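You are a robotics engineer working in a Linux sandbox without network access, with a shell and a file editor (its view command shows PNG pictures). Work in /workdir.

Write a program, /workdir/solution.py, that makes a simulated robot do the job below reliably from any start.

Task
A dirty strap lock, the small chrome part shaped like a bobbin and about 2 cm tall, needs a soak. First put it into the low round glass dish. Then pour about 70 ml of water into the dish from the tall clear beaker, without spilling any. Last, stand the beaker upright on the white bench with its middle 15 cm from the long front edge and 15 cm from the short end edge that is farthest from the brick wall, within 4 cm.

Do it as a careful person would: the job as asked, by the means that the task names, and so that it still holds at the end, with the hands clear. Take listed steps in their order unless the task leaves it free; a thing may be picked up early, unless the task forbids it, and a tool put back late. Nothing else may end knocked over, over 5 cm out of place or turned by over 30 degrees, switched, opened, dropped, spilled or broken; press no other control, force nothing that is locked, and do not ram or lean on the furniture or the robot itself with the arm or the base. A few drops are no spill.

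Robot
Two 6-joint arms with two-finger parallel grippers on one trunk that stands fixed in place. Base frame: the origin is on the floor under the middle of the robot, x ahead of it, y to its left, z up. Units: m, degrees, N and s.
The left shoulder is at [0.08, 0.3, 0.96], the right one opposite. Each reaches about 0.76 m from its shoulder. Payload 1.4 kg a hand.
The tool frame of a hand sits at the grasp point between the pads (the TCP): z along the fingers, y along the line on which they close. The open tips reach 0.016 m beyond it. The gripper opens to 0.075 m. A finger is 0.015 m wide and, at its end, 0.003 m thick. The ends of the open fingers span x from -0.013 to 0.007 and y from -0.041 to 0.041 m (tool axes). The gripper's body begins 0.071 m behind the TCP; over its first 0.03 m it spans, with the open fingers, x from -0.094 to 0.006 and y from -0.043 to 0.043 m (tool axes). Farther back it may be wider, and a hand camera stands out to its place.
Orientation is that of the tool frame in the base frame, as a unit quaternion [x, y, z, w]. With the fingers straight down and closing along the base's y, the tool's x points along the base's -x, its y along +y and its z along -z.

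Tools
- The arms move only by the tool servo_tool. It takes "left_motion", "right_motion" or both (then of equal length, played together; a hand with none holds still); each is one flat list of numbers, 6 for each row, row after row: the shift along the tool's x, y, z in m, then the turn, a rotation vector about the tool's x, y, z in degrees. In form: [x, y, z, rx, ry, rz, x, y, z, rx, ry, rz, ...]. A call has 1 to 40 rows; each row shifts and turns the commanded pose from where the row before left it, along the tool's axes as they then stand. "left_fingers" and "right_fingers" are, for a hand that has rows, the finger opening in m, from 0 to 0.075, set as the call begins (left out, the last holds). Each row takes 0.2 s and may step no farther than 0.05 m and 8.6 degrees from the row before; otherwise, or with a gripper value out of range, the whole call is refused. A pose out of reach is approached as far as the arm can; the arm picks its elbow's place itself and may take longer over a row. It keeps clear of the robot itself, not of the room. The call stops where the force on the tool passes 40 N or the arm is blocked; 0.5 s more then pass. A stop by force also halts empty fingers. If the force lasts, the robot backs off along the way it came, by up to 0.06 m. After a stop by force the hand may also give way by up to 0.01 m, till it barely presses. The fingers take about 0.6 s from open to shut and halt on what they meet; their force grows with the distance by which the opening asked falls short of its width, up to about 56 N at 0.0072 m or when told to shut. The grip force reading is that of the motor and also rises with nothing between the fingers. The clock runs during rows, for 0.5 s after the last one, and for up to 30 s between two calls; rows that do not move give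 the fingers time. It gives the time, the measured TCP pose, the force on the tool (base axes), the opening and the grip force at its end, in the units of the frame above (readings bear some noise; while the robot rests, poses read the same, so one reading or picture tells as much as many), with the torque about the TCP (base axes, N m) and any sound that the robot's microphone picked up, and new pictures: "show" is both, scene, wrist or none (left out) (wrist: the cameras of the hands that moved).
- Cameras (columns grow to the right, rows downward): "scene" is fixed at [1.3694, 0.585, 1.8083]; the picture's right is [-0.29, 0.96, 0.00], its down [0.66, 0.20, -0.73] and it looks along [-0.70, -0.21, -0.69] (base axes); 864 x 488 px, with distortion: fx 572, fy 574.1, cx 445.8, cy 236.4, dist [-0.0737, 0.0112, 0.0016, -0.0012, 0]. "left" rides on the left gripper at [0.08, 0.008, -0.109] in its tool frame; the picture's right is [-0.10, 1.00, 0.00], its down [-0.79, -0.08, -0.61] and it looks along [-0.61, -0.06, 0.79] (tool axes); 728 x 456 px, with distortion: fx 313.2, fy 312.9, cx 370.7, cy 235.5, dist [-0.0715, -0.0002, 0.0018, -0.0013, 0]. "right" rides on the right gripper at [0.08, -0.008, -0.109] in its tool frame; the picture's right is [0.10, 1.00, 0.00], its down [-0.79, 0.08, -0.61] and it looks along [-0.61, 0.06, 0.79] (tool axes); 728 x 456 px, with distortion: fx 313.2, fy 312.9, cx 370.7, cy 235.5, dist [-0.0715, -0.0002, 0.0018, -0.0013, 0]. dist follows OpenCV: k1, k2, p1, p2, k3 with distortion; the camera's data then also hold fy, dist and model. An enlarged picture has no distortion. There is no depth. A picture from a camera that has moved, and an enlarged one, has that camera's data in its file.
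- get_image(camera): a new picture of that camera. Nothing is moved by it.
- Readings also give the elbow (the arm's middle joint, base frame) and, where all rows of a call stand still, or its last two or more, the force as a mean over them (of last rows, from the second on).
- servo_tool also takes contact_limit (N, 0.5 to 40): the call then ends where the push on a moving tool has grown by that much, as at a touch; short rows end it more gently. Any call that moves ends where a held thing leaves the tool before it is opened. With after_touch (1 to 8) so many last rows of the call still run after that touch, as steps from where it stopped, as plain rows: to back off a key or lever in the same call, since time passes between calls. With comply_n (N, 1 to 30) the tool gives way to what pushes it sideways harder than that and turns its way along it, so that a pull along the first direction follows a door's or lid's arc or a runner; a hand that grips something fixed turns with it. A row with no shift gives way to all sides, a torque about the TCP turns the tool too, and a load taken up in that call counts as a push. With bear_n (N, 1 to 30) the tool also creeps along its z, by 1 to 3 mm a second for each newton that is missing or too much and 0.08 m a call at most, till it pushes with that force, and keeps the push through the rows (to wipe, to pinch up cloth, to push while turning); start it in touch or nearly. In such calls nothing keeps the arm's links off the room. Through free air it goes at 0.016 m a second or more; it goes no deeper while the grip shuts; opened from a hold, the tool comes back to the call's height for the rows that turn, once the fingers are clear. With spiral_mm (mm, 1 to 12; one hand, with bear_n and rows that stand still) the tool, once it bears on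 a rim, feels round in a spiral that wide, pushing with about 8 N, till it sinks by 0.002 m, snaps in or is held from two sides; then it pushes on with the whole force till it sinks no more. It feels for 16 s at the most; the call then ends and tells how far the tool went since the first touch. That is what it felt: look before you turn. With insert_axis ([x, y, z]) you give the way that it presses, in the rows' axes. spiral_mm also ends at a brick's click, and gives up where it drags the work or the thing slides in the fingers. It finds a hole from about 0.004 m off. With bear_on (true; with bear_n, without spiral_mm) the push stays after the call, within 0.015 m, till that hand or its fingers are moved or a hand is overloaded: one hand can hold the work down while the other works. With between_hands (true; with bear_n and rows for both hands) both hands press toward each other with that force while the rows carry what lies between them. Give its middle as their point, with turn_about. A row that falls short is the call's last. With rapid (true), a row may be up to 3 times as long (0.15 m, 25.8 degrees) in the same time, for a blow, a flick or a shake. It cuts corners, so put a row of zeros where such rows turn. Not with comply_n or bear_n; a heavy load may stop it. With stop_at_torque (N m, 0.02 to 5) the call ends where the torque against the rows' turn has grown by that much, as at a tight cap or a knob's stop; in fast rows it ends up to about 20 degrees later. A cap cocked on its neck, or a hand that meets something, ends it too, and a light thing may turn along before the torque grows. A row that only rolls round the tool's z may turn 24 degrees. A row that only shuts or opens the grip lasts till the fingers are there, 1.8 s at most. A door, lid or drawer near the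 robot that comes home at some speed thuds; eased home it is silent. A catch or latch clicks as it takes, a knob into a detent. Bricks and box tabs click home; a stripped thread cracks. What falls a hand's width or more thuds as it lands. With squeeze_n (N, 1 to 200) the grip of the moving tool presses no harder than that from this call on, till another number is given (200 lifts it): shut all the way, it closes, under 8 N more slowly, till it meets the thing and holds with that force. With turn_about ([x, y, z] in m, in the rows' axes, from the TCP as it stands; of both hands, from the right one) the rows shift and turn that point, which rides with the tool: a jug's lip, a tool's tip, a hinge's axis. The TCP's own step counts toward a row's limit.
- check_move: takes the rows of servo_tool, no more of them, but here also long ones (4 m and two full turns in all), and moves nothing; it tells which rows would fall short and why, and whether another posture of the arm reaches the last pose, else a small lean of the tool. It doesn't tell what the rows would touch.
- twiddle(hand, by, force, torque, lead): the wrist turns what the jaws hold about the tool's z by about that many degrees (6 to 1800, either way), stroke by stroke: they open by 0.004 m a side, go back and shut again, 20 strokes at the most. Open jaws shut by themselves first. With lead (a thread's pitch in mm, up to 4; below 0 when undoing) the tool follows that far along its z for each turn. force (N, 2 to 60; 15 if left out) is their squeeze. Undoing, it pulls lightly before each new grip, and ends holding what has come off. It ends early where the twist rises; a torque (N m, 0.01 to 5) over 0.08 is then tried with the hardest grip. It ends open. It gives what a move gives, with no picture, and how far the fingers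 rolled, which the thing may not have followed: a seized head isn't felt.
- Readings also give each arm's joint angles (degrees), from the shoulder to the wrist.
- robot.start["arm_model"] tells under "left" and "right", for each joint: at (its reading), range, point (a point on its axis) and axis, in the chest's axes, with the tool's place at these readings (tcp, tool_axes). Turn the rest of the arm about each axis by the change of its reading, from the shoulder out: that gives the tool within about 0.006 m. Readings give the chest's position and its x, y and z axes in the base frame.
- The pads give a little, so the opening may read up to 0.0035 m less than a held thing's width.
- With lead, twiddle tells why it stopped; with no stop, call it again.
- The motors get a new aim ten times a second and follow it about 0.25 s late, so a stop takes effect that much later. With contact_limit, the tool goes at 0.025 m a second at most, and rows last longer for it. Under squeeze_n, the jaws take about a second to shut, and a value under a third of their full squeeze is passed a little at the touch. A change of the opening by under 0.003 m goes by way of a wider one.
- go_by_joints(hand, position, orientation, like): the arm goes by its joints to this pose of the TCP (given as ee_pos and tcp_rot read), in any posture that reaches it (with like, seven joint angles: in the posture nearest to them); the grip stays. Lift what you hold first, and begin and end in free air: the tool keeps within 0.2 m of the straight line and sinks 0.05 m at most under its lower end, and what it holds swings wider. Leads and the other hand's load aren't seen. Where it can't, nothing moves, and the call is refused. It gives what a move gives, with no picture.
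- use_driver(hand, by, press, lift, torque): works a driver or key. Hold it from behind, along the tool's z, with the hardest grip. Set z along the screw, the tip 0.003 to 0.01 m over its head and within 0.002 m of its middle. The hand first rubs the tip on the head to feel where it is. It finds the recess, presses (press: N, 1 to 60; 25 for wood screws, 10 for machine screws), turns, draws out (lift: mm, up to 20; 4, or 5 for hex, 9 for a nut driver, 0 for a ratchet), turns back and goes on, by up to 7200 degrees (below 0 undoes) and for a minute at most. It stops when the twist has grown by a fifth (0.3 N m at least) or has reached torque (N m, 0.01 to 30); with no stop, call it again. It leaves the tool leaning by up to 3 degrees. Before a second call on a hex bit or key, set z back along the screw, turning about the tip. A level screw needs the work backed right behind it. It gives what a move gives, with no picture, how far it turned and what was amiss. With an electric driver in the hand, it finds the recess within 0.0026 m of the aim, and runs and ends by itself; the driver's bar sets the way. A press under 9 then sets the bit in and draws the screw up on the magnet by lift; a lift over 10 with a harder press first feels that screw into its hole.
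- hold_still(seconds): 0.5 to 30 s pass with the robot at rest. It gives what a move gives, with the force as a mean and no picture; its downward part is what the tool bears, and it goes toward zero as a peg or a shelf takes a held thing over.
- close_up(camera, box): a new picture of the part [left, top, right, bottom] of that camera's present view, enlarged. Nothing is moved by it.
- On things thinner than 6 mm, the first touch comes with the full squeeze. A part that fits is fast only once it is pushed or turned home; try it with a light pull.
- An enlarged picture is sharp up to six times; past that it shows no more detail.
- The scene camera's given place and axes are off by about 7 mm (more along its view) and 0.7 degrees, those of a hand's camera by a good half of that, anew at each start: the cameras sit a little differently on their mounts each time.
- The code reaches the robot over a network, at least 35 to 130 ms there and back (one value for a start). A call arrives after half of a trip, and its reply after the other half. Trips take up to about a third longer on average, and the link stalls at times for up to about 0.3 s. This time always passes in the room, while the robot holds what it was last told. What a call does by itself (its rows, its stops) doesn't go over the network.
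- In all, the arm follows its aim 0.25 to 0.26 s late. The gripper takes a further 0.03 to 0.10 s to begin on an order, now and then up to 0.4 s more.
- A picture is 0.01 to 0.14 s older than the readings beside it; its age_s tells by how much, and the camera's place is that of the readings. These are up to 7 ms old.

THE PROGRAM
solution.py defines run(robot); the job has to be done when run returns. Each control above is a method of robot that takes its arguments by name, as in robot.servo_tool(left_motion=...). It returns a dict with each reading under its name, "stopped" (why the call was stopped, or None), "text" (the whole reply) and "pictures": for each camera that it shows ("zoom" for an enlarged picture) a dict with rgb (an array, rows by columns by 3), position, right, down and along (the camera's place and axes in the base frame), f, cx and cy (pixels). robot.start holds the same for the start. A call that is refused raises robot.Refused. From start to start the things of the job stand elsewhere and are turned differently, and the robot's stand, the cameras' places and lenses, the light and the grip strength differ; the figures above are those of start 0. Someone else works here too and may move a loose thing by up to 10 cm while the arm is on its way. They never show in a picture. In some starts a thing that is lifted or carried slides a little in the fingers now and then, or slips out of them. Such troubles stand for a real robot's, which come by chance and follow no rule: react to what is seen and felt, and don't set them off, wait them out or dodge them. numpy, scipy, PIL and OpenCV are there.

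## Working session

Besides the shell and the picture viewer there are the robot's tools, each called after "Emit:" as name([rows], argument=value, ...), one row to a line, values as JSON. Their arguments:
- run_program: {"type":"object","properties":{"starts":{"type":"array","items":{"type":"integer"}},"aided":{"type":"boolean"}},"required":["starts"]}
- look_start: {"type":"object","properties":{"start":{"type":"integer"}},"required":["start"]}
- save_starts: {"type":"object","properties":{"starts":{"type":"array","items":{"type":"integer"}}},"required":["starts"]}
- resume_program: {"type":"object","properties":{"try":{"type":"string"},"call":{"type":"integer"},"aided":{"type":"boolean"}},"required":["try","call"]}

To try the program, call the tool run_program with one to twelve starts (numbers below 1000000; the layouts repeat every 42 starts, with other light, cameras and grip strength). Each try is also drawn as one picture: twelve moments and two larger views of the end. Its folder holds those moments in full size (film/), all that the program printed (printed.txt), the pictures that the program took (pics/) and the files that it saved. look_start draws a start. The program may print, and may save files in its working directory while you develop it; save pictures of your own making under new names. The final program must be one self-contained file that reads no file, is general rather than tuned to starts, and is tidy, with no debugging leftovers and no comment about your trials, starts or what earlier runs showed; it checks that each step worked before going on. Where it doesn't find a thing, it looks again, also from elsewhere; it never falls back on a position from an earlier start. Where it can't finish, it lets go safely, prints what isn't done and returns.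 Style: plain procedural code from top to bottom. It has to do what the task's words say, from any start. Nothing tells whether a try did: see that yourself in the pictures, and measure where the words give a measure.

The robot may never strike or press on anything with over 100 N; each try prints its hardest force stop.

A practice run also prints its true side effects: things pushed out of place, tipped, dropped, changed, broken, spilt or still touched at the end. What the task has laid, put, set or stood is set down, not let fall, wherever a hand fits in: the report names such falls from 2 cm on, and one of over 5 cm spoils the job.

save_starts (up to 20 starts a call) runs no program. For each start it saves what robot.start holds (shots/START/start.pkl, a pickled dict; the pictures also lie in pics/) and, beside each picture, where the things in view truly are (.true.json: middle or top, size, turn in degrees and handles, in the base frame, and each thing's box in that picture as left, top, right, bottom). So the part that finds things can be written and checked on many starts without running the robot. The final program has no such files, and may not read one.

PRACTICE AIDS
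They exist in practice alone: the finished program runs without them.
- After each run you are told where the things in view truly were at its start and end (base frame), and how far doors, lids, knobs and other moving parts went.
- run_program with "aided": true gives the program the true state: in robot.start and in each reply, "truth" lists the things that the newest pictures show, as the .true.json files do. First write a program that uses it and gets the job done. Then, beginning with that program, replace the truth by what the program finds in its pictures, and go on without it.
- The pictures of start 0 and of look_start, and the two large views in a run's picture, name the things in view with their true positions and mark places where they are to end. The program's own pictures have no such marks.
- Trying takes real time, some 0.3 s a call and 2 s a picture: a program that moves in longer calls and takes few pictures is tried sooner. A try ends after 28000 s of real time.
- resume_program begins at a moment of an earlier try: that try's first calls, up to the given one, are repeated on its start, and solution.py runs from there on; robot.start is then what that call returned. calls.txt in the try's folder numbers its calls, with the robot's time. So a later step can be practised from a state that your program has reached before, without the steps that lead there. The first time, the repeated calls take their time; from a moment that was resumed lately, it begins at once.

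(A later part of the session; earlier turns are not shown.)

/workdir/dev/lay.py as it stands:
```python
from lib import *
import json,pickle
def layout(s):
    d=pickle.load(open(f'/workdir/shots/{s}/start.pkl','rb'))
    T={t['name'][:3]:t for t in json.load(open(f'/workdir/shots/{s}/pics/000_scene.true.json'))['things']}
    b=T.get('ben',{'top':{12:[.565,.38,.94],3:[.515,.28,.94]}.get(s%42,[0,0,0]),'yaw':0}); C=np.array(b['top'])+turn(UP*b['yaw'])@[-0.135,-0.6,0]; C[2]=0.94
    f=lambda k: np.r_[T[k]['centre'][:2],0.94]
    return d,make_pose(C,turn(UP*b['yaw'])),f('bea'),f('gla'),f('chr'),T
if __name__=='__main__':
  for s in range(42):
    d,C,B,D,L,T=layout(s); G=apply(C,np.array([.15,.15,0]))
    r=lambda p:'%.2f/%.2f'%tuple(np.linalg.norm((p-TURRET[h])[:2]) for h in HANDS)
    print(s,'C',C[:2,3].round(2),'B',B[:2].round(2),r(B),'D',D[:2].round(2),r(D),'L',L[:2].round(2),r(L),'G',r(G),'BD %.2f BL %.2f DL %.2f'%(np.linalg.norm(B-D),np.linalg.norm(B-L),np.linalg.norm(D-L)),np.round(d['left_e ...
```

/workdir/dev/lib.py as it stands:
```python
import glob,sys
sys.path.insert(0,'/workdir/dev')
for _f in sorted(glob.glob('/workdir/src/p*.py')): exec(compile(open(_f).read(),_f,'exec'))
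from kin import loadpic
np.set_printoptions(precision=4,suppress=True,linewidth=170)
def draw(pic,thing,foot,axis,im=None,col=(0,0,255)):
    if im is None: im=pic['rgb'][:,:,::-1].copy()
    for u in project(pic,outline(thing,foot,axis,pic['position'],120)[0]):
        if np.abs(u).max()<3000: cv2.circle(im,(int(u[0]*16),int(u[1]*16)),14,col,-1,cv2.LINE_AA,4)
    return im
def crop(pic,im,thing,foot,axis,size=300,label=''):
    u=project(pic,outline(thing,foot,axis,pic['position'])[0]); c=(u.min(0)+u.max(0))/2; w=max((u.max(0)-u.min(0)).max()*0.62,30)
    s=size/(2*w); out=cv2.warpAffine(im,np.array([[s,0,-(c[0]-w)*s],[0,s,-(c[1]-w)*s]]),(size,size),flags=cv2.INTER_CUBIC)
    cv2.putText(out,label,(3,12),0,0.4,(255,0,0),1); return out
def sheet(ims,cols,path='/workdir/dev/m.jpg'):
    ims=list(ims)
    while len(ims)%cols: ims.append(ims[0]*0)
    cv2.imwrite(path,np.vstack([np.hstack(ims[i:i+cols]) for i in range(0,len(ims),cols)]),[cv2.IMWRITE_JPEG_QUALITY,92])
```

```bash
cd /workdir; cat src/p5_task.py
```

```text
# ---------------------------------------------------------------- handling

def travel(world, arm, target, gap):
    """Take the empty hand to a pose, around the things."""
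    stops = route(world, arm, target, max(gap, arm["gap"]))
    follow(arm, straight([where(arm), *stops], 0.025, 6), **{arm["hand"] + "_fingers": gap})


def park(world):
    """Take the empty hands out of the way. Tells whether one had to move."""
    moved = False
    for arm in world["arms"].values():
        target = parking(world, arm)
        if not arm["held"] and length((target - where(arm))[:3, 3]) > 0.04:
            if arm["read"][2, 3] < BENCH_TOP:
                move(arm, [shifted(where(arm), (BENCH_TOP + 0.07 - arm["read"][2, 3]) * UP)], 0.03)
            travel(world, arm, target, min(arm["gap"], WIDE_OPEN))
            moved = True
    return moved


def survey(world, things):
    """Find the things: where they were, else anywhere in the scene camera's view, else with the hands' cameras."""
    missing = search(world, "scene", [thing for thing in things if not still_there(world, thing)])
    if missing and park(world):
        missing = search(world, "scene", missing)
    if LOCK in missing and world["earlier tiles"] and search_fallen_lock(world):
        missing.remove(LOCK)
    for arm in world["arms"].values():
        for azimuth in (-25, 5):
            if missing and not arm["held"]:
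                travel(world, arm, lookout(arm, SIDE[arm["hand"]] * azimuth, 60, 0.36), WIDE_OPEN)
                missing = search(world, arm["hand"], search(world, "scene", missing))
                park(world)
    if missing:
        raise Retry(f"the {missing[0]['name']} was not found")


def take_bearings(world):
    """Let each hand look at the glass nearest to it, so as to relate its readings to the scene camera."""
    for arm in world["arms"].values():
        for thing in sorted((BEAKER, DISH), key=lambda one: length(place_of(world, one) - TURRET[arm["hand"]])):
            toward = place_of(world, thing) - TURRET[arm["hand"]]
            travel(world, arm, lookout(arm, azimuth_of(toward), 55, np.clip(length(toward) - 0.18, 0.26, 0.45)), WIDE_OPEN)
            if sighted(world, arm, thing, 0.07):
                arm["bearings"] = {"shift": arm["shift"], "twist": arm["twist"]}
                break
        park(world)


def is_gripping(arm, thing):
    return thing["gaps"][0] < arm["gap"] < thing["gaps"][1]


def check_hold(world, arm):
    """Make sure that the hand still has its thing, and see how the beaker sits in it."""
    thing = arm["held"]
    if not is_gripping(arm, thing):
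        raise Retry(f"the {thing['name']} is not in the fingers")
    if thing is BEAKER:
        pose, (middle, axis) = where(arm, "read"), held_beaker(arm)
        found = (seek(world, arm["hand"], BEAKER, middle, [axis], 0.012)
                 or seek(world, arm["hand"], BEAKER, middle, [axis], 0.04, 15))
        if not found:
            raise Retry("the beaker is not seen in the hand")
        middle, axis, _ = found
        ahead = unit(np.cross(pose[:3, 1], axis))
        stand = make_pose(middle - axis * BEAKER["height"] / 2, np.transpose([ahead, np.cross(axis, ahead), axis]))
        before, arm["grip"] = arm["grip"], np.linalg.inv(stand) @ pose
        note('  grip', arm['grip'][:3, 3] * 1000, turn_between(before, arm['grip']))  #D
        if abs((arm["grip"] - before)[2, 3]) > 0.008 or length(turn_between(before, arm["grip"])) > 8:
            raise Retry("the beaker has slid in the fingers")


def pick_up(world, arm, thing, grip):
    """Close in on a thing by stages, looking at it from each, then grip and lift it."""
    sunk = 0.006 if is_lying(world, thing) else 0
    target = shifted(reaching(world, arm, thing, grip[None], place_of(world, thing)[None])[1][0, 0], -sunk * UP)
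    first, *nearer = [backed(target, *stop) for stop in thing["way"]]
    travel(world, arm, first, thing["open"])
    check_places(world, on_bench(world))
    sight(world, arm, thing, 0.035)
    arm["way out"] = [first]
    for stop in nearer:
        move(arm, [stop], 0.012)
        settle(arm, 0.003)
        arm["way out"].insert(0, stop)
        sight(world, arm, thing, 0.018)
    move(arm, [nearer[-1], target], 0.005)
    settle(arm)
    set_fingers(arm, 0, squeeze_n=thing["squeeze"])
    if not is_gripping(arm, thing):
        raise Retry(f"the fingers missed the {thing['name']}")
    weight = thing["weight"] - (0.01 * world["poured"] if thing is BEAKER else 0)
    arm.update(held=thing, grip=shifted(grip, -sunk * UP), load=weight)
    move(arm, [backed(target, 0.007, CARRY_HEIGHT)], 0.004)
    settle(arm, 0.004)
    check_hold(world, arm)


def carry(world, arm, target, checked=True):
    """Carry the held thing low over the bench to a pose of the tool, checking the hold on the way."""
    path = straight([where(arm), *route(world, arm, target, arm["gap"])], 0.01, 2.5)
    for leg in np.array_split(path, len(path) // 16 + 1):
        follow(arm, leg)
        if checked:
            check_hold(world, arm)
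            check_places(world, [DISH])
    settle(arm, 0.003)


def release(world, arm, gap):
    """Open the fingers and draw the hand back along its way out."""
    arm.update(held=None, load=0.0)
    set_fingers(arm, min(gap, WIDE_OPEN))
    if arm["way out"]:
        way, arm["way out"] = arm["way out"], []
        move(arm, way, 0.01)
    park(world)


def lower(world, arm, target):
    """Let the bench take the held thing's weight, and let go."""
    thing = arm["held"]
    move(arm, [target], 0.003)
    world["seen"][thing["name"]] = (middle_of(thing, stand_of(arm)[:3, 3], UP), UP)
    for share, depth in ((0.5, 0.002), (0.0, 0.004)) if arm["load"] else ():
        arm["load"] *= share
        move(arm, [shifted(target, -depth * UP)], 0.003)
    arm["way out"] = [backed(where(arm, "read"), *stop) for stop in thing["way"][::-1]]
    release(world, arm, thing["open"])


def set_down(world, arm, place, checked=True):
    """Carry the held thing to a place on the bench and stand it there."""
    target = reaching(world, arm, arm["held"], arm["grip"][None], place[None])[1][0, 0]
    stand = target @ np.linalg.inv(arm["grip"])
    carry(world, arm, backed(target, 0.004, CARRY_HEIGHT), checked)
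    lower(world, arm, stand @ arm["grip"])


# ---------------------------------------------------------------- the strap lock

def put_in_dish(world, arm):
    target = reaching(world, arm, DISH, grips_of(DISH), place_of(world, DISH)[None])
    target = target[1][target[0].argmin(), 0]
    above = backed(target, *DISH["way"][0])
    check_places(world, on_bench(world))
    carry(world, arm, above)
    sight(world, arm, DISH, 0.025)
    move(arm, [above, target], 0.005)
    settle(arm, 0.004)
    arm["way out"] = [above]
    world["seen"][LOCK["name"]] = (middle_of(LOCK, place_of(world, DISH), UP), UP)
    release(world, arm, arm["gap"] + 0.012)


def lock_is_in(world):
    survey(world, THINGS)
    world["lock in dish"] = length(place_of(world, LOCK) - place_of(world, DISH)) < 0.034
    if not world["lock in dish"]:
        world["earlier tiles"] = bench_tiles(world, "scene")
    return world["lock in dish"]


# ---------------------------------------------------------------- the water

def content(thing, level, tilt=0.0):
    """Millilitres in a glass, with the water up to a level on the wall toward which it tilts."""
    floor, narrow, top, wide = thing["inside"]
    heights, radii = np.linspace(floor, top, 400), np.linspace(narrow, wide, 400)
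    dry = (heights - np.reshape(level, (-1, 1))) / np.tan(np.radians(np.reshape(tilt, (-1, 1))) + 1e-6) + wide
    chord = np.clip(dry / radii, -1, 1)
    return 1e6 * (top - floor) * (radii ** 2 * (np.arccos(chord) - chord * np.sqrt(1 - chord ** 2))).mean(-1)


def tilt_that_leaves(millilitres):
    tilts = np.arange(90, 0, -0.25)
    return np.interp(millilitres, content(BEAKER, BEAKER["height"], tilts), tilts)


def water_votes(world, camera, thing, middle, axis, amounts):
    """For each amount, how well a camera sees the ring that so much water makes on a glass's wall."""
    found = seek(world, camera, thing, middle, [axis], 0.035 if thing is BEAKER else 0.01, 3 if thing is BEAKER else 1)
    if not found:
        return 0 * amounts
    middle, axis, picture = found
    floor, narrow, top, wide = thing["inside"]
    levels = np.arange(floor + 0.003, top - 0.004, 0.0002)
    spokes = np.array([heading(azimuth) for azimuth in range(0, 360, 4)])
    centres = middle + np.outer(levels - thing["height"] / 2, axis)
    rings = centres[:, None] + np.interp(levels, [floor, top], [narrow, wide])[:, None, None] * spokes
    field = blurred(edge_field(picture), 0.0004 * pixels_a_metre(picture, middle))
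    votes = agreement(field, project(picture, rings), edge_keys(picture, rings, np.cross(UP, spokes)))
    log_water(camera, thing, levels, votes)  #D
    return np.interp(amounts, content(thing, levels), votes - np.median(votes), 0, 0)


def watch(world, arm, place):
    """Turn a free hand's camera on a place from above, keeping the hand by its own shoulder."""
    azimuth = azimuth_of(place - TURRET[arm["hand"]]) + 20 * SIDE[arm["hand"]]
    travel(world, arm, shifted(lookout(arm, azimuth, 50), 0.06 * UP), WIDE_OPEN)


def measure_supply(world):
    """See how much water the beaker holds."""
    amounts = np.arange(WANTED_ML + 10, 340, 0.5)
    for arm in world["arms"].values():
        watch(world, arm, place_of(world, BEAKER))
    votes = sum(water_votes(world, camera, BEAKER, *world["seen"]["beaker"], amounts) for camera in ("scene", *HANDS))
    park(world)
    if votes.max() < 0.15:
        raise Retry("the water's level is not seen")
    world["supply"] = amounts[votes.argmax()]
    print(f"The beaker holds {world['supply']:.0f} ml")


def most_likely(world, amounts, votes):
    return amounts[(votes - 0.1 * ((amounts - world["poured"]) / 15) ** 2).argmax()]


def measure_poured(world, arm, cameras):
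    """See how much water has left the upright beaker."""
    settle(arm, 0.003)
    world["robot"].hold_still(seconds=3)
    amounts = np.arange(0, 120, 0.5)
    votes = [water_votes(world, camera, BEAKER, *held_beaker(arm), world["supply"] - amounts)
             for camera in (arm["hand"], *cameras)]
    world["poured"] = most_likely(world, amounts, 0.3 * votes[0] + sum(votes[1:]))
    print(f"{world['poured']:.0f} ml have been poured")


def gauge_dish(world, cameras):
    """See how much water stands in the dish once it has come to rest."""
    amounts = np.arange(0, 120, 0.5)
    for _ in range(2):
        world["robot"].hold_still(seconds=5)
        votes = sum(water_votes(world, camera, DISH, *world["seen"]["dish"], amounts) for camera in cameras)
        if votes.max() > 0.17:
            world["poured"] = most_likely(world, amounts, votes)
            note('DISH', world['poured'], votes.max().round(2))  #D
            return


def tip(world, arm, ways, tilt, step):
    """Tip the beaker on, or back, to a tilt, by a step a row."""
    tilts = np.linspace(arm["tilt"], tilt, int(abs(tilt - arm["tilt"]) / step) + 2)
    arm["tilt"] = tilt
    move(arm, pouring(world, *ways, tilts) @ arm["grip"], 0.008)


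def pour_once(world, arm, ways, cameras, leeway):
    """Tip the beaker over the dish, by ever less as the dish fills, and bring it back upright."""
    dry = min(tilt_that_leaves(world["supply"] - world["poured"]) - 5, 58)
    try:
        for tilt in (0.7 * dry, dry):
            tip(world, arm, ways, tilt, 2)
            settle(arm)
            check_hold(world, arm)
            watch_beaker(world, arm, cameras)
        if not any(seek(world, camera, DISH, world["seen"]["dish"][0], [UP], 0.006, 1) for camera in cameras):
            raise Retry("the dish is not seen under the beaker")
        tip(world, arm, ways, dry, 2)
        settle(arm)
        aim = max(WANTED_ML - 15, world["poured"])
        tilt = tilt_that_leaves(world["supply"] - aim)
        while tilt < tilt_that_leaves(world["supply"] - WANTED_ML) + leeway:
            world["poured"] = aim
            tip(world, arm, ways, tilt, 0.35)
            gauge_dish(world, cameras)
            log_pour(world, arm, True)  #D
            if world["poured"] > WANTED_ML - 2:
                break
            check_hold(world, arm)
            aim = world["poured"] + np.clip(0.8 * (WANTED_ML - world["poured"]), 4, 12)
            tilt += tilt_that_leaves(world["supply"] - aim) - tilt_that_leaves(world["supply"] - world["poured"])
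    finally:
        tip(world, arm, ways, min(arm["tilt"], dry + 4), 0.75)
        world["robot"].hold_still(seconds=3)
        tip(world, arm, ways, 0, 2)


def pour(world, arm):
    """Pour while the scene camera and the other hand watch; then check by the beaker's level, and top up if need be."""
    ways = best_pour(world, arm, arm["grip"][None])[1][0]
    note('pour', ways[0], ways[1] - ways[0])  #D
    check_places(world, [DISH])
    carry(world, arm, pouring(world, *ways, [0])[0] @ arm["grip"])
    watcher = world["arms"][OTHER[arm["hand"]]]
    watch(world, watcher, place_of(world, DISH))
    cameras = ["scene", watcher["hand"]] if sighted(world, watcher, DISH, 0.035) else ["scene"]
    arm["tilt"] = 0.0
    watch_beaker(world, arm, cameras)
    if world["poured"]:
        measure_poured(world, arm, cameras)
    for leeway in (4, 6, 8):
        if not enough_poured(world):
            pour_once(world, arm, ways, cameras, leeway)
            measure_poured(world, arm, cameras)
    park(world)


def enough_poured(world):
    return world["poured"] > WANTED_ML - 8


# ---------------------------------------------------------------- the beaker's place

def stand_at_goal(world, arm):
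    """Set the beaker down at its place, and note by how much to aim off should it have to be done again."""
    set_down(world, arm, goal_of(world) + world["allowance"])
    survey(world, [BEAKER])
    world["allowance"] = np.clip(world["allowance"] + goal_of(world) - place_of(world, BEAKER), -0.03, 0.03)


def beaker_is_placed(world):
    return BEAKER in on_bench(world) and length(place_of(world, BEAKER) - goal_of(world)) < 0.022


# ---------------------------------------------------------------- the job

def holder_of(world):
    return next((arm for arm in world["arms"].values() if arm["held"]), None)


def clear_hands(world):
    """Open and park each hand that holds nothing, or has lost what it held."""
    for arm in world["arms"].values():
        thing = arm["held"]
        if thing:
            send(arm, [arm["command"]] * 4)
            if is_gripping(arm, thing):
                continue
            arm["way out"] = [backed(where(arm, "read"), *stop) for stop in ((0.01, 0.03, 0), thing["way"][0])]
        if arm["way out"]:
            release(world, arm, BEAKER["open"] if world["lock in dish"] else LOCK["open"])
        arm.update(arm["bearings"])
    park(world)


def get_ready(world):
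    """Find the bench, the things and the water's level, and relate the arms to the scene camera."""
    picture = world["robot"].get_image(camera="scene")["pictures"]["scene"]
    world["bench"], edge_seen = find_corner(carried(picture, np.eye(4)))
    if edge_seen < 0.035:
        raise Retry("the bench's corner is not seen")
    survey(world, THINGS)
    park(world)
    take_bearings(world)
    measure_supply(world)


def handle(world, thing, ending_cost, ending, is_done):
    """Get a thing into a hand that can do a step, by way of the bench where needed, and do the step."""
    for _ in range(8):
        if holder_of(world) is None:
            if is_done(world):
                return
            arm, grip, _ = choose(world, thing, ending_cost)
            pick_up(world, arm, thing, grip)
        arm, _, relay = choose(world, thing, ending_cost, holder_of(world))
        if relay is None:
            ending(world, arm)
            if is_done(world):
                return
        else:
            set_down(world, arm, relay)
            survey(world, [thing])
    raise GiveUp(f"the {thing['name']} did not come to its place")


def persist(world, action, *details):
    """Do something; after each trouble, clear the hands, find the things anew and take it up again."""
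    for attempt in range(10):
        try:
            if attempt:
                clear_hands(world)
                survey(world, on_bench(world))
            return action(world, *details)
        except Retry as trouble:
            print(f"Looking again: {trouble}")
            note('RETRY', trouble)  #D
    raise GiveUp("the troubles did not end")


def let_go(world):
    """Stand what is held on the nearest free part of the bench, and take the hands away."""
    for _ in range(3):
        try:
            clear_hands(world)
            arm = holder_of(world)
            if arm:
                spots, costs = resting_spots(world, arm["held"], place_below(arm))
                costs += reaching(world, arm, arm["held"], arm["grip"][None], spots)[0][0]
                set_down(world, arm, spots[costs.argmin()], checked=False)
            return
        except (Retry, world["robot"].Refused) as trouble:
            print(f"Trouble in letting go: {trouble}")


def run(robot):
    world = {"robot": robot, "scene": carried(robot.start["pictures"]["scene"], np.eye(4)), "arms": {}, "seen": {},
             "earlier tiles": [], "lock in dish": False, "poured": 0.0, "allowance": np.zeros(3)}
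    for hand in HANDS:
        arm = world["arms"][hand] = new_arm(robot, hand)
        arm["lens"] = hand_lens(arm, robot.start["pictures"][hand])
    steps = {"putting the strap lock into the dish": (LOCK, dish_cost, put_in_dish, lock_is_in),
             "pouring the water": (BEAKER, pour_cost, pour, enough_poured),
             "standing the beaker at its place": (BEAKER, place_cost, stand_at_goal, beaker_is_placed)}
    try:
        persist(world, get_ready)
        for name in list(steps):
            persist(world, handle, *steps[name])
            del steps[name]
        print("Done")
    except (GiveUp, robot.Refused) as trouble:
        let_go(world)
        print(f"Not done: {', '.join(steps)} ({trouble})")
    finally:  #D
        log_end(world)  #D
```

```bash
cd /workdir; cat src/p6_debug.py; cat dev/ed.py dev/show.py; ls; ls runs 2>/dev/null | tail -30
```

```text
import pickle, time, os  #D
DBG = {'t': 0, 'n': 0, 'ims': [], 'truth': {}, 'calls': 0}  #D
np.set_printoptions(precision=1, suppress=True, linewidth=200)  #D
def note(*a):  #D
    with open('log.txt', 'a') as f: print(DBG['t'], *a, file=f)  #D
def trace(arm, reply):  #D
    h = arm["hand"]; DBG['t'] = reply['t']  #D
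    extra = [l for l in reply['text'].split('\n') if not l.startswith(('left_', 'right_', 'chest', 't:', 'stops so')) and 'allow a turn' not in l]  #D
    e = (arm["read"][:3, 3] - arm["aim"][:3, 3]) * 1000  #D
    with open('trace.txt', 'a') as f: print(f"{reply['t']} {h} {arm['read'][:3, 3] * 1000} e={e} r={turn_between(arm['aim'], arm['read'])} gap={arm['gap']} g={reply[h + '_gripper_force']} q={arm['joints'].round()}", *extra, file=f)  #D
    if extra: note('!!', *extra); print('!!', reply['t'], *extra)  #D
def keep_truth(reply):  #D
    DBG['t'] = reply.get('t', DBG['t'])  #D
    for t in reply.get('truth', []): DBG['truth'][t['name'][:3]] = t  #D
def log_fit(world, camera, thing, picture, middle, score, shown, foot, axis, axes, reach, depth, lean):  #D
    DBG['n'] += 1; n = DBG['n']  #D
    ok = score > (LYING_SURE if thing is LOCK and axis[2] < 0.5 else thing['sure']) * max(shown, 0.5)  #D
    note(f"#{n} {camera} {thing['name']} {score:.2f}/{shown:.2f}{'' if ok else ' NO'} d", (middle_of(thing, foot, axis) - middle) * 1000, 'lean %.1f' % np.degrees(np.arccos(min(axis[2], 1))))  #D
    os.makedirs('fits', exist_ok=True)  #D
    pickle.dump(dict(picture={**picture, 'rgb': cv2.imencode('.png', picture['rgb'])[1], 'hidden': np.packbits(picture['hidden'])}, camera=camera, name=thing['name'], middle=middle, axes=axes, reach=reach, depth=depth, lean=lean, score=score, shown=shown, foot=foot, axis=axis), open(f'fits/{n:03d}.pkl', 'wb'))  #D
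    im = picture['rgb'][:, :, ::-1].copy(); u = project(picture, outline(thing, foot, axis, picture['position'], 60)[0])  #D
    im[cv2.morphologyEx(np.uint8(picture['hidden']), cv2.MORPH_GRADIENT, np.ones((2, 2), np.uint8)) > 0] = (255, 0, 255)  #D
    c = (u.min(0) + u.max(0)) / 2; w = max(np.ptp(u, axis=0).max() * 0.65, 30); s = 100 / w  #D
    out = cv2.warpAffine(cv2.GaussianBlur(im, (0, 0), max(0.4 / s, 0.1)), np.array([[s, 0, -(c[0] - w) * s], [0, s, -(c[1] - w) * s]]), (200, 200))  #D
    for p in (u - c + w) * s: cv2.circle(out, (int(p[0] * 16), int(p[1] * 16)), 10, (0, 0, 255), -1, cv2.LINE_AA, 4)  #D
    if camera != 'scene': out = out[::-1, ::-1].copy()  #D
    cv2.putText(out, f"{n} {camera[0]} {score:.2f}/{shown:.2f}", (3, 14), 0, 0.5, (255, 0, 0) if ok else (0, 0, 255), 1 if ok else 2); DBG['ims'].append(out)  #D
def log_water(camera, thing, levels, votes):  #D
    open(f"fits/{DBG['n']:03d}.water", 'w')  #D
    pk = np.flatnonzero(votes == ndimage.maximum_filter1d(votes, 15)); pk = pk[np.argsort(-votes[pk])[:3]]  #D
    note('   water', camera, thing['name'], *['%.1fmm %.0fml %.2f |' % (levels[i] * 1000, content(thing, levels[i])[0], votes[i] - np.median(votes)) for i in pk])  #D
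def log_pour(world, arm, snap=False):  #D
    m, ax = held_beaker(arm); T = DBG['truth']  #D
    if snap and not DBG.get('snapped'): DBG['snapped'] = 1; p = look(world, 'scene', place_of(world, DISH) + 0.04 * UP, 0.08); cv2.imwrite(f"pour.jpg", p['rgb'][:, :, ::-1])  #D
    note('TILT cmd %.1f est %.1f' % (arm['tilt'], np.degrees(np.arccos(ax[2]))), *(['true', T['bea'].get('tilt'), 'err', 1000 * (np.array(T['bea']['centre']) - T['gla']['centre'] - m + world['seen']['dish'][0])] if T else []), 'lag', 1000 * (arm['read'] - arm['aim'])[:3, 3])  #D
def log_end(world):  #D
    if world['poured']:  #D
        for th in (BEAKER, DISH):  #D
            a = np.arange(0, 300, 0.5); print('end', th['name'], a[water_votes(world, 'scene', th, *world['seen'][th['name']], a).argmax()], end='; ')  #D
        cv2.imwrite('end.jpg', look(world, 'scene', place_of(world, DISH), 0.11)['rgb'][:, :, ::-1])  #D
    ims = DBG['ims'] + [np.zeros((200, 200, 3), np.uint8)] * (-len(DBG['ims']) % 9)  #D
    for k in range(0, len(ims), 63): cv2.imwrite(f'fits{k // 63}.jpg', np.vstack([np.hstack(ims[i:i + 9]) for i in range(k, min(k + 63, len(ims)), 9)]))  #D
    print('t', DBG['t'], 'cpu', round(time.process_time()))  #D
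import glob,re
def rep(old,new,count=1):
    hits=[f for f in glob.glob('/workdir/src/p*.py') if old in open(f).read()]
    assert len(hits)==1,(len(hits),old)
    s=open(hits[0]).read(); assert count is None or s.count(old)==count,(s.count(old),old)
    open(hits[0],'w').write(s.replace(old,new))
def redef(name,new):
    for f in glob.glob('/workdir/src/p*.py'):
        s=open(f).read(); m=re.search(r'^def '+name+r'\(.*?\n(?=\n*(?:[^\s]|\Z))',s,re.S|re.M)
        if m:
            rest=s[m.end():]
            open(f,'w').write(s[:m.start()]+(new.strip('\n')+'\n'+rest if new.strip() else rest.lstrip('\n'))); return
    raise KeyError(name)
# show.py cols size run:n,n ...   draws saved fits
from lib import *
def loadfit(f):
    d=pickle.load(open(f,'rb')); p=d['picture']; p['rgb']=cv2.imdecode(p['rgb'],1); H,W=p['rgb'].shape[:2]
    p['hidden']=np.unpackbits(p['hidden'])[:H*W].reshape(H,W)>0; d['thing']={t['name']:t for t in THINGS}[d['name']]; return d
def tile(d,size,label):
    p=d['picture']; im=crop(p,p['rgb'][:,:,::-1].copy(),d['thing'],d['foot'],d['axis'],size)
    u=project(p,outline(d['thing'],d['foot'],d['axis'],p['position'])[0]); c=(u.min(0)+u.max(0))/2; w=max(np.ptp(u,axis=0).max()*0.62,30)
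    for q in (u[::4]-c+w)*size/(2*w): cv2.circle(im,(int(q[0]*16),int(q[1]*16)),14,(0,0,255),-1,cv2.LINE_AA,4)
    if d['camera']!='scene': im=im[::-1,::-1].copy()
    cv2.putText(im,label,(3,14),0,0.5,(255,0,0),1); return im
if __name__=='__main__':
    ims=[]
    for a in sys.argv[3:]:
        r,ns=a.split(':')
        for n in ns.split(','):
            d=loadfit(f'/workdir/runs/{r}/fits/{int(n):03d}.pkl'); ims.append(tile(d,int(sys.argv[2]),f"{r[9:]}:{n} {d['score']:.2f}"))
    sheet(ims,int(sys.argv[1]))
build.sh
dev
pics
runs
shots
solution.py
src
start0
006_start1
007_start1
008_start1
009_start16
009_start21
010_start1
011_start16
012_start16
013_start1
013_start10
013_start16
013_start21
014_start21
015_start21
016_start21
017_start21
018_start21
019_start16
019_start2
019_start30
019_start7
020_start13
020_start15
020_start20
020_start22
020_start3
020_start33
020_start5
020_start8
021_start20
```

```bash
cd /workdir; cat dev/lib.py | head -60; cat dev/t8.py; cat dev/t11.py; grep -n "grip\|beaker\|RETRY\|!!" runs/020_start20/log.txt | head -90
```

```text
import glob,sys
sys.path.insert(0,'/workdir/dev')
for _f in sorted(glob.glob('/workdir/src/p*.py')): exec(compile(open(_f).read(),_f,'exec'))
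from kin import loadpic
np.set_printoptions(precision=4,suppress=True,linewidth=170)
def draw(pic,thing,foot,axis,im=None,col=(0,0,255)):
    if im is None: im=pic['rgb'][:,:,::-1].copy()
    for u in project(pic,outline(thing,foot,axis,pic['position'],120)[0]):
        if np.abs(u).max()<3000: cv2.circle(im,(int(u[0]*16),int(u[1]*16)),14,col,-1,cv2.LINE_AA,4)
    return im
def crop(pic,im,thing,foot,axis,size=300,label=''):
    u=project(pic,outline(thing,foot,axis,pic['position'])[0]); c=(u.min(0)+u.max(0))/2; w=max((u.max(0)-u.min(0)).max()*0.62,30)
    s=size/(2*w); out=cv2.warpAffine(im,np.array([[s,0,-(c[0]-w)*s],[0,s,-(c[1]-w)*s]]),(size,size),flags=cv2.INTER_CUBIC)
    cv2.putText(out,label,(3,12),0,0.4,(255,0,0),1); return out
def sheet(ims,cols,path='/workdir/dev/m.jpg'):
    ims=list(ims)
    while len(ims)%cols: ims.append(ims[0]*0)
    cv2.imwrite(path,np.vstack([np.hstack(ims[i:i+cols]) for i in range(0,len(ims),cols)]),[cv2.IMWRITE_JPEG_QUALITY,92])
# offline planning test with true places
import lib
from lay import *
import time
from multiprocessing import Pool
def one(s):
    d,C,B,D,L,T=layout(s); out=[str(s)]; t=time.time()
    def note(*a):
        if a[0]=='choose': out.append(f"{a[1][:1]}:{a[3][0]}{a[5]}({a[2]})"+('' if a[6] is None else '>%d,%d'%tuple(a[6][:2])))
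        if a[0]=='route' and a[3]>max(2.5,1.2*a[2].max()): out.append(f'R{a[3]}')
    lib.note=note
    class R: start=d
    w={'scene':carried(d['pictures']['scene'],np.eye(4)),'arms':{h:new_arm(R,h) for h in HANDS},'bench':C,'goal':apply(C,BEAKER_PLACE),'lock in dish':False,'seen':{th['name']:(middle_of(th,p,UP),UP) for th,p in zip(THINGS,(B,D,L))}}
    def go(a,p,gap=0.075): route(w,a,p,gap); a['aim']=a['read']=p
    for a in w['arms'].values(): a['aim']=a['read']=parking(w,a)
    try:
      for th,ec in ((LOCK,dish_cost),(BEAKER,pour_cost),(BEAKER,place_cost)):
        for _ in range(4):
            if holder_of(w) is None:
                a,g,_=choose(w,th,ec); tg=reaching(w,a,th,g[None],place_of(w,th)[None])[1][0,0]
                go(a,backed(tg,*th['way'][0])); a.update(held=th,grip=g,aim=backed(tg,.007,CARRY_HEIGHT))
                n=len(out); a,_,relay=choose(w,th,ec,a); del out[n:]
            else: a,_,relay=choose(w,th,ec,holder_of(w))
            if relay is None and ec is dish_cost:
                c,p=reaching(w,a,DISH,grips_of(DISH),D[None]); out.append('d%d'%DISH['grips'][c.argmin()][0]); go(a,backed(p[c.argmin(),0],*DISH['way'][0]),0.012); a['held']=None; w['lock in dish']=True; go(a,parking(w,a),0.03); break
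            if relay is None and ec is pour_cost:
                c,ways=best_pour(w,a,a['grip'][None]); f,wy=ways[0]; out.append('P%.0f,%.0f(%.1f)'%(f-azimuth_of(D-TURRET[a['hand']]),wy-f,c[0])); go(a,pouring(w,f,wy,[0])[0]@a['grip']); break
            sp=w['goal'] if relay is None else relay
            tg=reaching(w,a,th,a['grip'][None],sp[None])[1][0,0]; go(a,backed(tg,.004,CARRY_HEIGHT),th['open']); a['held']=None; w['seen'][th['name']]=(middle_of(th,sp,UP),UP)
            a['aim']=backed(tg,*th['way'][0]); go(a,parking(w,a))
            if relay is None: break
        out.append('|')
    except (GiveUp,Retry) as e: out.append(str(e))
    return ' '.join(out)+' %.0fs'%(time.time()-t)
with Pool(2) as pool: print('\n'.join(pool.map(one,eval(sys.argv[1]),1)))
# alternative scores at the fitted pose
from show import *
import collections
from multiprocessing import Pool
def alt(d):
    p=d['picture']; th=d['thing']; field=edge_field(p); pts,ways=outline(th,d['foot'],d['axis'],p['position'],300); px=project(p,pts); keys=edge_keys(p,pts,ways)
    shown=sample(np.float32(~p['hidden']),px); f0=blurred(field,0.7); sc=pixels_a_metre(p,pts.mean(0))
    dd=length(px[:,None]-px); w=1/np.exp(-(dd/(0.08*th['radius']*sc))**2).sum(1); w/=w.mean()
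    out=[]
    for f,ww in ((f0,1),(f0-blurred(field,3),1),(f0-blurred(field,6),1),(f0-blurred(field,6),w),(f0-blurred(field,12),w)):
        out.append(((sample(f,px)*keys).sum(-1)*ww*shown).mean()/max((shown*ww).mean(),0.5))
    return out
def one(f):
    d=loadfit(f); ok=d['score']>d['thing']['sure']*max(d['shown'],0.5)
    if '019_start2/' in f and int(f[-7:-4])>22: ok=False
    dist=length(d['foot']-d['picture']['position'])
    return (d['name'],'scene' if d['camera']=='scene' else 'near' if dist<0.2 else 'hand','lying' if d['axis'][2]<0.3 else 'tilt' if d['axis'][2]<0.9 else 'up',bool(ok)),alt(d),f
if __name__=='__main__':
    np.set_printoptions(precision=2)
    with Pool(2) as pool: R=pool.map(one,sorted(glob.glob('/workdir/runs/019_*/fits/*.pkl')))
    G=collections.defaultdict(list)
    for k,v,f in R: G[k].append(v)
    for k in sorted(G): a=np.array(G[k]); print(k,len(a),'min' if k[3] else 'MAX',a.min(0) if k[3] else a.max(0),'med',np.median(a,0))
    d=loadfit('/workdir/runs/019_start2/fits/023.pkl'); t=time.time()
    d['score'],d['foot'],d['axis']=fit(d['picture'],LOCK,d['middle'],LYING_AXES,0.03,0.03,12); print(d['score'],np.array(alt(d)),time.time()-t); sheet([tile(d,300,'')],1)
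3:0 guesses beaker [(0.58, [0.76, 0.12]), (0.33, [0.59, -0.22]), (0.22, [0.73, -0.25]), (0.22, [0.76, 0.06]), (0.21, [0.91, -0.09])]
4:0 #1 scene beaker 0.75/1.00 d [ -1.4  12.5 -13.3] lean 0.9
21:31.9 #6 scene beaker 0.77/1.00 d [ -1.2  13.4 -14.3] lean 1.1
22:31.9    water scene beaker 57.6mm 182ml 0.74 | 105.8mm 351ml 0.29 | 43.4mm 134ml 0.25 |
23:31.9 #7 left beaker 0.53/0.73 d [ 6.3  1.8 -4.5] lean 1.3
24:31.9    water left beaker 57.0mm 180ml 0.57 | 76.6mm 247ml 0.17 | 93.0mm 305ml 0.15 |
25:31.9 #8 right beaker 0.40/0.48 d [-11.2  18.7  -0.8] lean 0.6
26:31.9    water right beaker 57.4mm 181ml 0.48 | 16.2mm 46ml 0.18 | 19.8mm 57ml 0.14 |
29:37.5 #9 scene beaker 0.77/1.00 d [ -1.1  14.4 -14.8] lean 0.5
34:42.7 #12 scene beaker 0.77/1.00 d [ -1.2  13.6 -14.4] lean 0.7
44:60.6 #18 scene beaker 0.77/1.00 d [ -1.2  13.4 -14.2] lean 0.7
51:79.5 #22 scene beaker 0.77/1.00 d [ -1.2  13.9 -14.7] lean 0.7
54:79.5 choose beaker 9.9 left [-4.  0. 86.] 14 [57.9  1.8 94. ]
56:84.9 #25 scene beaker 0.77/1.00 d [ -1.3  16.3 -16.9] lean 0.4
58:84.9 #27 left beaker 0.61/1.00 d [14.3 23.   7.7] lean 1.5
60:88.2 #28 left beaker 0.51/1.00 d [-4.8  7.5  5.2] lean 1.8
62:90.5 #29 left beaker 0.46/1.00 d [-1.1  1.6  0.9] lean 0.4
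64:97.1 #30 left beaker 0.36/0.77 d [ 2.7 -0.2  0.1] lean 0.6
65:97.1   grip [-6.8 -0.7 85.8] [ 0.3 -0.3 -0. ]
66:97.1 choose beaker 5.8 left [-6.8 -0.7 85.8] 14 None
70:101.4 #32 left beaker 0.36/0.77 d [-0.1  0.2  0.3] lean 1.5
71:101.4   grip [-6.9 -0.5 85.4] [-0.6 -0.6 -0. ]
73:105.4 #34 left beaker 0.38/0.78 d [-0.2 -0.2 -0. ] lean 0.9
74:105.4   grip [-6.9 -0.3 85.5] [-0.   0.2 -0. ]
79:108.3 #37 scene beaker 0.70/1.00 d [  0.2  16.2 -12.6] lean 2.0
80:108.3 #38 right beaker 0.49/0.67 d [-0.9 11.3  0. ] lean 0.9
83:116.4 #39 left beaker 0.50/0.80 d [ 2.  -2.5 -0.7] lean 35.5
84:116.4   grip [-8.3 -0.3 85.9] [ 0.2  3.5 -0. ]
85:116.4 #40 scene beaker 0.51/0.71 d [-3.8 10.4 -7.2] lean 35.2
86:116.4 #41 right beaker 0.40/0.56 d [-4.3  7.5  0.7] lean 36.3
89:120.0 #42 left beaker 0.48/0.78 d [ 0.3 -0.   0.3] lean 52.4
90:120.0   grip [-8.3 -0.5 85.9] [-0.3  0.2 -0. ]
91:120.0 #43 scene beaker 0.52/0.79 d [ -6.8  13.7 -10.3] lean 52.5
92:120.0 #44 right beaker 0.30/0.43 d [-4.7  8.4 -1.3] lean 53.2
96:122.6 !! stops so far: 1, the hardest at 40 N stopped in row 3 (left hand): the force on the tool passed its limit at 40 N (the readings are from after the stop); the commanded pose is now the measured one
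97:123.7 !! stops so far: 2, the hardest at 40 N stopped in row 3 (left hand): the force on the tool passed its limit at 40 N (the readings are from after the stop); the commanded pose is now the measured one
98:123.7 RETRY the left arm stopped short (stopped in row 3 (left hand): the force on the tool passed its limit at 40 N (the readings are from after the stop); the commanded pose is now the measured one)
99:125.1 !! stops so far: 2, the hardest at 40 N
101:126.8 !! stops so far: 2, the hardest at 40 N
103:126.8 choose beaker 7.4 left [-8.3 -0.5 85.9] 17 [58.2 -2.1 94. ]
105:130.4 !! stops so far: 2, the hardest at 40 N
106:130.4 #47 left beaker 0.45/0.79 d [-0.3  0.3  0.2] lean 26.3
107:130.4   grip [-8.2 -0.4 85.7] [-0.3 -0.7  0. ]
109:134.0 !! stops so far: 2, the hardest at 40 N
110:134.0 #49 left beaker 0.35/0.78 d [-0.4 -0.3 -0.4] lean 1.5
111:134.0   grip [-7.9 -0.3 86.1] [ 0.7  0.4 -0. ]
113:135.4 !! stops so far: 2, the hardest at 40 N
114:136.2 !! stops so far: 2, the hardest at 40 N
115:137.0 !! stops so far: 2, the hardest at 40 N
116:139.0 !! stops so far: 2, the hardest at 40 N
117:139.8 !! stops so far: 2, the hardest at 40 N
118:140.6 !! stops so far: 2, the hardest at 40 N
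119:142.6 !! stops so far: 2, the hardest at 40 N
120:146.6 !! stops so far: 2, the hardest at 40 N
122:150.5 !! stops so far: 2, the hardest at 40 N
123:150.5 #51 scene beaker 0.78/1.00 d [  8.8  -4.3 -11.1] lean 0.7
124:150.5 choose beaker 4.2 right [-2.  0. 64.] 28 None
126:155.1 !! stops so far: 2, the hardest at 40 N
127:155.1 #52 scene beaker 0.77/1.00 d [ -2.8   8.2 -10.5] lean 0.6
129:155.1 #54 right beaker 0.80/1.00 d [-4.4  0.1  3. ] lean 0.3
131:158.3 !! stops so far: 2, the hardest at 40 N
132:159.1 !! stops so far: 2, the hardest at 40 N
133:159.1 #55 right beaker 0.59/1.00 d [ 0.2 -3.   3.7] lean 1.0
135:160.7 !! stops so far: 2, the hardest at 40 N
136:160.7 #56 right beaker 0.60/1.00 d [ 1.  -2.5  0.4] lean 0.1
138:163.5 !! stops so far: 2, the hardest at 40 N
139:164.3 !! stops so far: 2, the hardest at 40 N
140:165.1 !! stops so far: 2, the hardest at 40 N
141:167.1 !! stops so far: 2, the hardest at 40 N
142:168.8 !! stops so far: 2, the hardest at 40 N
143:169.6 !! stops so far: 2, the hardest at 40 N
144:169.6 #57 right beaker 0.39/0.63 d [0.4 0.8 2. ] lean 0.4
145:169.6   grip [-2.6 -0.5 62. ] [-0.1  0.8 -0. ]
146:169.6 choose beaker 4.2 right [-2.6 -0.5 62. ] 29 None
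150:173.6 !! stops so far: 2, the hardest at 40 N
151:173.6 #59 right beaker 0.37/0.66 d [ 2.1  1.  -0.9] lean 2.6
152:173.6   grip [-4.6 -0.3 63.2] [-0.3  1.9 -0. ]
154:177.5 !! stops so far: 2, the hardest at 40 N
155:177.5 #61 right beaker 0.38/0.70 d [ 0.8  1.  -0.4] lean 4.0
156:177.5   grip [-5.6 -0.6 63.8] [-0.5  1.3 -0. ]
158:181.3 !! stops so far: 2, the hardest at 40 N
159:181.3 #63 right beaker 0.39/0.78 d [ 1.6  2.9 -0.5] lean 5.6
160:181.3   grip [-8.3 -2.1 64.7] [ 0.6  1.8 -0. ]
162:182.6 !! stops so far: 2, the hardest at 40 N
163:183.4 !! stops so far: 2, the hardest at 40 N
165:186.1 !! stops so far: 2, the hardest at 40 N
168:186.1 #66 scene beaker 0.23/0.60 NO d [-4.   2.   3.3] lean 3.6
169:186.1 #67 left beaker 0.38/0.69 d [-5.4 -6.9 -0.1] lean 2.0
172:191.9 !! stops so far: 2, the hardest at 40 N
173:192.7 !! stops so far: 2, the hardest at 40 N
```

```bash
cd /workdir; grep -v "!!" runs/020_start20/log.txt | sed -n '/#57/,$p' | head -70; cd dev; python show.py 4 450 020_start20:30,39,57,59,61,63,68,69
```

```text
169.6 #57 right beaker 0.39/0.63 d [0.4 0.8 2. ] lean 0.4
169.6   grip [-2.6 -0.5 62. ] [-0.1  0.8 -0. ]
169.6 choose beaker 4.2 right [-2.6 -0.5 62. ] 29 None
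169.6 pour 38.968825741292186 40.00000000000001
169.6 #58 scene dish 0.69/1.00 d [-2.2  4.8 -7.9] lean 0.8
169.6 route right [0.  0.9] 0.9 [[59, -4, 102], [47, -9, 102], [44, -18, 102], [48, -27, 102], [55, -28, 103]]
173.6 #59 right beaker 0.37/0.66 d [ 2.1  1.  -0.9] lean 2.6
173.6   grip [-4.6 -0.3 63.2] [-0.3  1.9 -0. ]
173.6 #60 scene dish 0.70/1.00 d [-2.5  4.8 -8.2] lean 1.0
177.5 #61 right beaker 0.38/0.70 d [ 0.8  1.  -0.4] lean 4.0
177.5   grip [-5.6 -0.6 63.8] [-0.5  1.3 -0. ]
177.5 #62 scene dish 0.77/1.00 d [-2.4  5.1 -8.7] lean 0.5
181.3 #63 right beaker 0.39/0.78 d [ 1.6  2.9 -0.5] lean 5.6
181.3   grip [-8.3 -2.1 64.7] [ 0.6  1.8 -0. ]
181.3 #64 scene dish 0.65/0.86 d [-2.6  5.5 -9.1] lean 0.5
183.4 route left [0.  0.3] 0.3 [[30, 40, 108], [30, 35, 109], [30, 28, 110], [30, 24, 112], [29, 21, 114]]
186.1 #65 left dish 0.68/1.00 d [-15.   -8.9  -4.4] lean 2.9
186.1   shift left [-3.6 -8.  11.1] twist [-1.4  4.  -1.6]
186.1 #66 scene beaker 0.23/0.60 NO d [-4.   2.   3.3] lean 3.6
186.1 #67 left beaker 0.38/0.69 d [-5.4 -6.9 -0.1] lean 2.0
186.1   shift right [10.5 17.3  9.8] twist [0.2 4.2 0.6]
186.1 TILT cmd 0.0 est 3.4 true 2 err [-0.7  3.8  0.4] lag [0.7 0.2 0.8]
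194.3 #68 right beaker 0.42/0.74 d [ 1.5 -1.4  1.8] lean 38.3
194.3   grip [-8.1  0.5 63.7] [ 0.3 -1.2  0. ]
194.3 #69 scene beaker 0.26/0.56 d [-8.6 13.6  0.8] lean 39.8
194.3 #70 left beaker 0.27/0.60 d [-8.5  9.4  8.1] lean 40.4
194.3   shift right [17.1  8.2  2.7] twist [0.1 5.9 0.8]
194.3 TILT cmd 36.8 est 39.5 true 41 err [ 1.  -2.6 -0.7] lag [ 0.8 -0.1 -6. ]
199.5 #71 right beaker 0.42/0.68 d [-2.3  0.6  1.9] lean 54.6
199.5   grip [-5.8 -0.5 62.2] [ 0.1 -2.5  0. ]
199.5 #72 scene beaker 0.28/0.62 d [ -2.   11.6 -16.1] lean 54.9
199.5 #73 left beaker 0.32/0.53 d [1.2 3.3 2.2] lean 54.4
199.5   shift right [14.1  6.5  1.6] twist [0.1 6.  0.9]
199.5 TILT cmd 52.6 est 54.7 true 54 err [ 0.9 -4.3 -0.5] lag [-0.2 -0.5  0.7]
199.5 #74 scene dish 0.33/0.51 d [ -3.4   7.5 -12.5] lean 0.5
211.6 #75 scene dish 0.31/0.50 d [ -4.2   9.8 -16.5] lean 0.2
211.6    water scene dish 16.0mm 40ml 0.12 | 30.8mm 105ml 0.04 | 9.0mm 12ml 0.00 |
211.6 #76 left dish 0.73/1.00 d [-0.1  3.5 -0.7] lean 0.1
211.6    water left dish 15.8mm 39ml 0.40 | 21.4mm 63ml 0.00 | 30.2mm 102ml -0.05 |
211.6 DISH 40.5 0.53
211.6 TILT cmd 65.0 est 64.6 true 64 err [ 0.8 -3.3  0.9] lag [ 1.7 -1.2  8.6]
211.6 #77 right beaker 0.39/0.65 d [-0.1 -0.3  2.4] lean 66.0
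211.6   grip [-4.2  0.9 61.4] [ 0.6 -1.4 -0. ]
219.9 #78 scene dish 0.32/0.49 d [-1.2  2.1 -3.5] lean 0.3
219.9    water scene dish 16.4mm 42ml 0.12 | 30.8mm 105ml 0.08 | 9.0mm 12ml 0.00 |
219.9 #79 left dish 0.74/1.00 d [ 0.3  3.4 -1.1] lean 0.1
219.9    water left dish 16.4mm 42ml 0.40 | 9.2mm 13ml 0.02 | 30.8mm 105ml -0.08 |
219.9 DISH 42.0 0.51
219.9 TILT cmd 66.6 est 66.0 true 64 err [ 1.2 -2.9 -1.3] lag [ 2.2 -1.9  9.5]
219.9 #80 right beaker 0.39/0.65 d [ 0.1  0.3 -0.2] lean 66.1
219.9   grip [-4.5  0.7 61.1] [-0.1 -0.1 -0. ]
228.0 #81 scene dish 0.32/0.49 d [-1.7  3.1 -5.4] lean 0.4
228.0    water scene dish 18.4mm 50ml 0.13 | 30.8mm 105ml 0.10 | 9.0mm 12ml 0.00 |
228.0 #82 left dish 0.72/1.00 d [ 0.4  3.7 -1.2] lean 0.1
228.0    water left dish 18.2mm 49ml 0.41 | 10.2mm 16ml 0.07 | 30.8mm 105ml -0.02 |
228.0 DISH 50.0 0.53
228.0 TILT cmd 68.2 est 67.5 true 65 err [ 1.6 -3.8 -0.5] lag [ 1.8 -2.3  9.3]
228.0 #83 right beaker 0.40/0.85 d [ 4.8  4.7 -7.4] lean 66.1
228.0   grip [-13.7  -2.2  59.1] [-0.9  1.   0. ]
236.3 #84 scene dish 0.35/0.48 d [-2.1  4.1 -7.2] lean 0.1
236.3    water scene dish 24.6mm 77ml 0.10 | 30.8mm 105ml 0.10 | 11.2mm 21ml -0.00 |
236.3 #85 left dish 0.71/1.00 d [ 1.2  3.2 -1.8] lean 0.1
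236.3    water left dish 24.2mm 75ml 0.43 | 10.4mm 17ml 0.01 | 29.8mm 100ml -0.02 |
236.3 DISH 75.0 0.52
236.3 TILT cmd 69.8 est 69.3 true 69 err [-3.2 -7.5  8.2] lag [ 2.4 -3.   9.1]
259.3 #86 right beaker 0.35/0.57 d [-5.9 -8.4 -2.7] lean 3.2
259.3    water right beaker 36.0mm 110ml 0.18 | 5.0mm 10ml 0.12 | 38.2mm 117ml 0.08 |
259.3 #87 scene beaker 0.36/0.62 d [ -1.7  -1.3 -19.7] lean 5.8
259.3    water scene beaker 35.0mm 106ml 0.38 | 20.0mm 58ml 0.18 | 41.8mm 130ml 0.16 |
259.3 #88 left beaker 0.33/0.72 d [  3.1  -7.9 -15.6] lean 6.3
```

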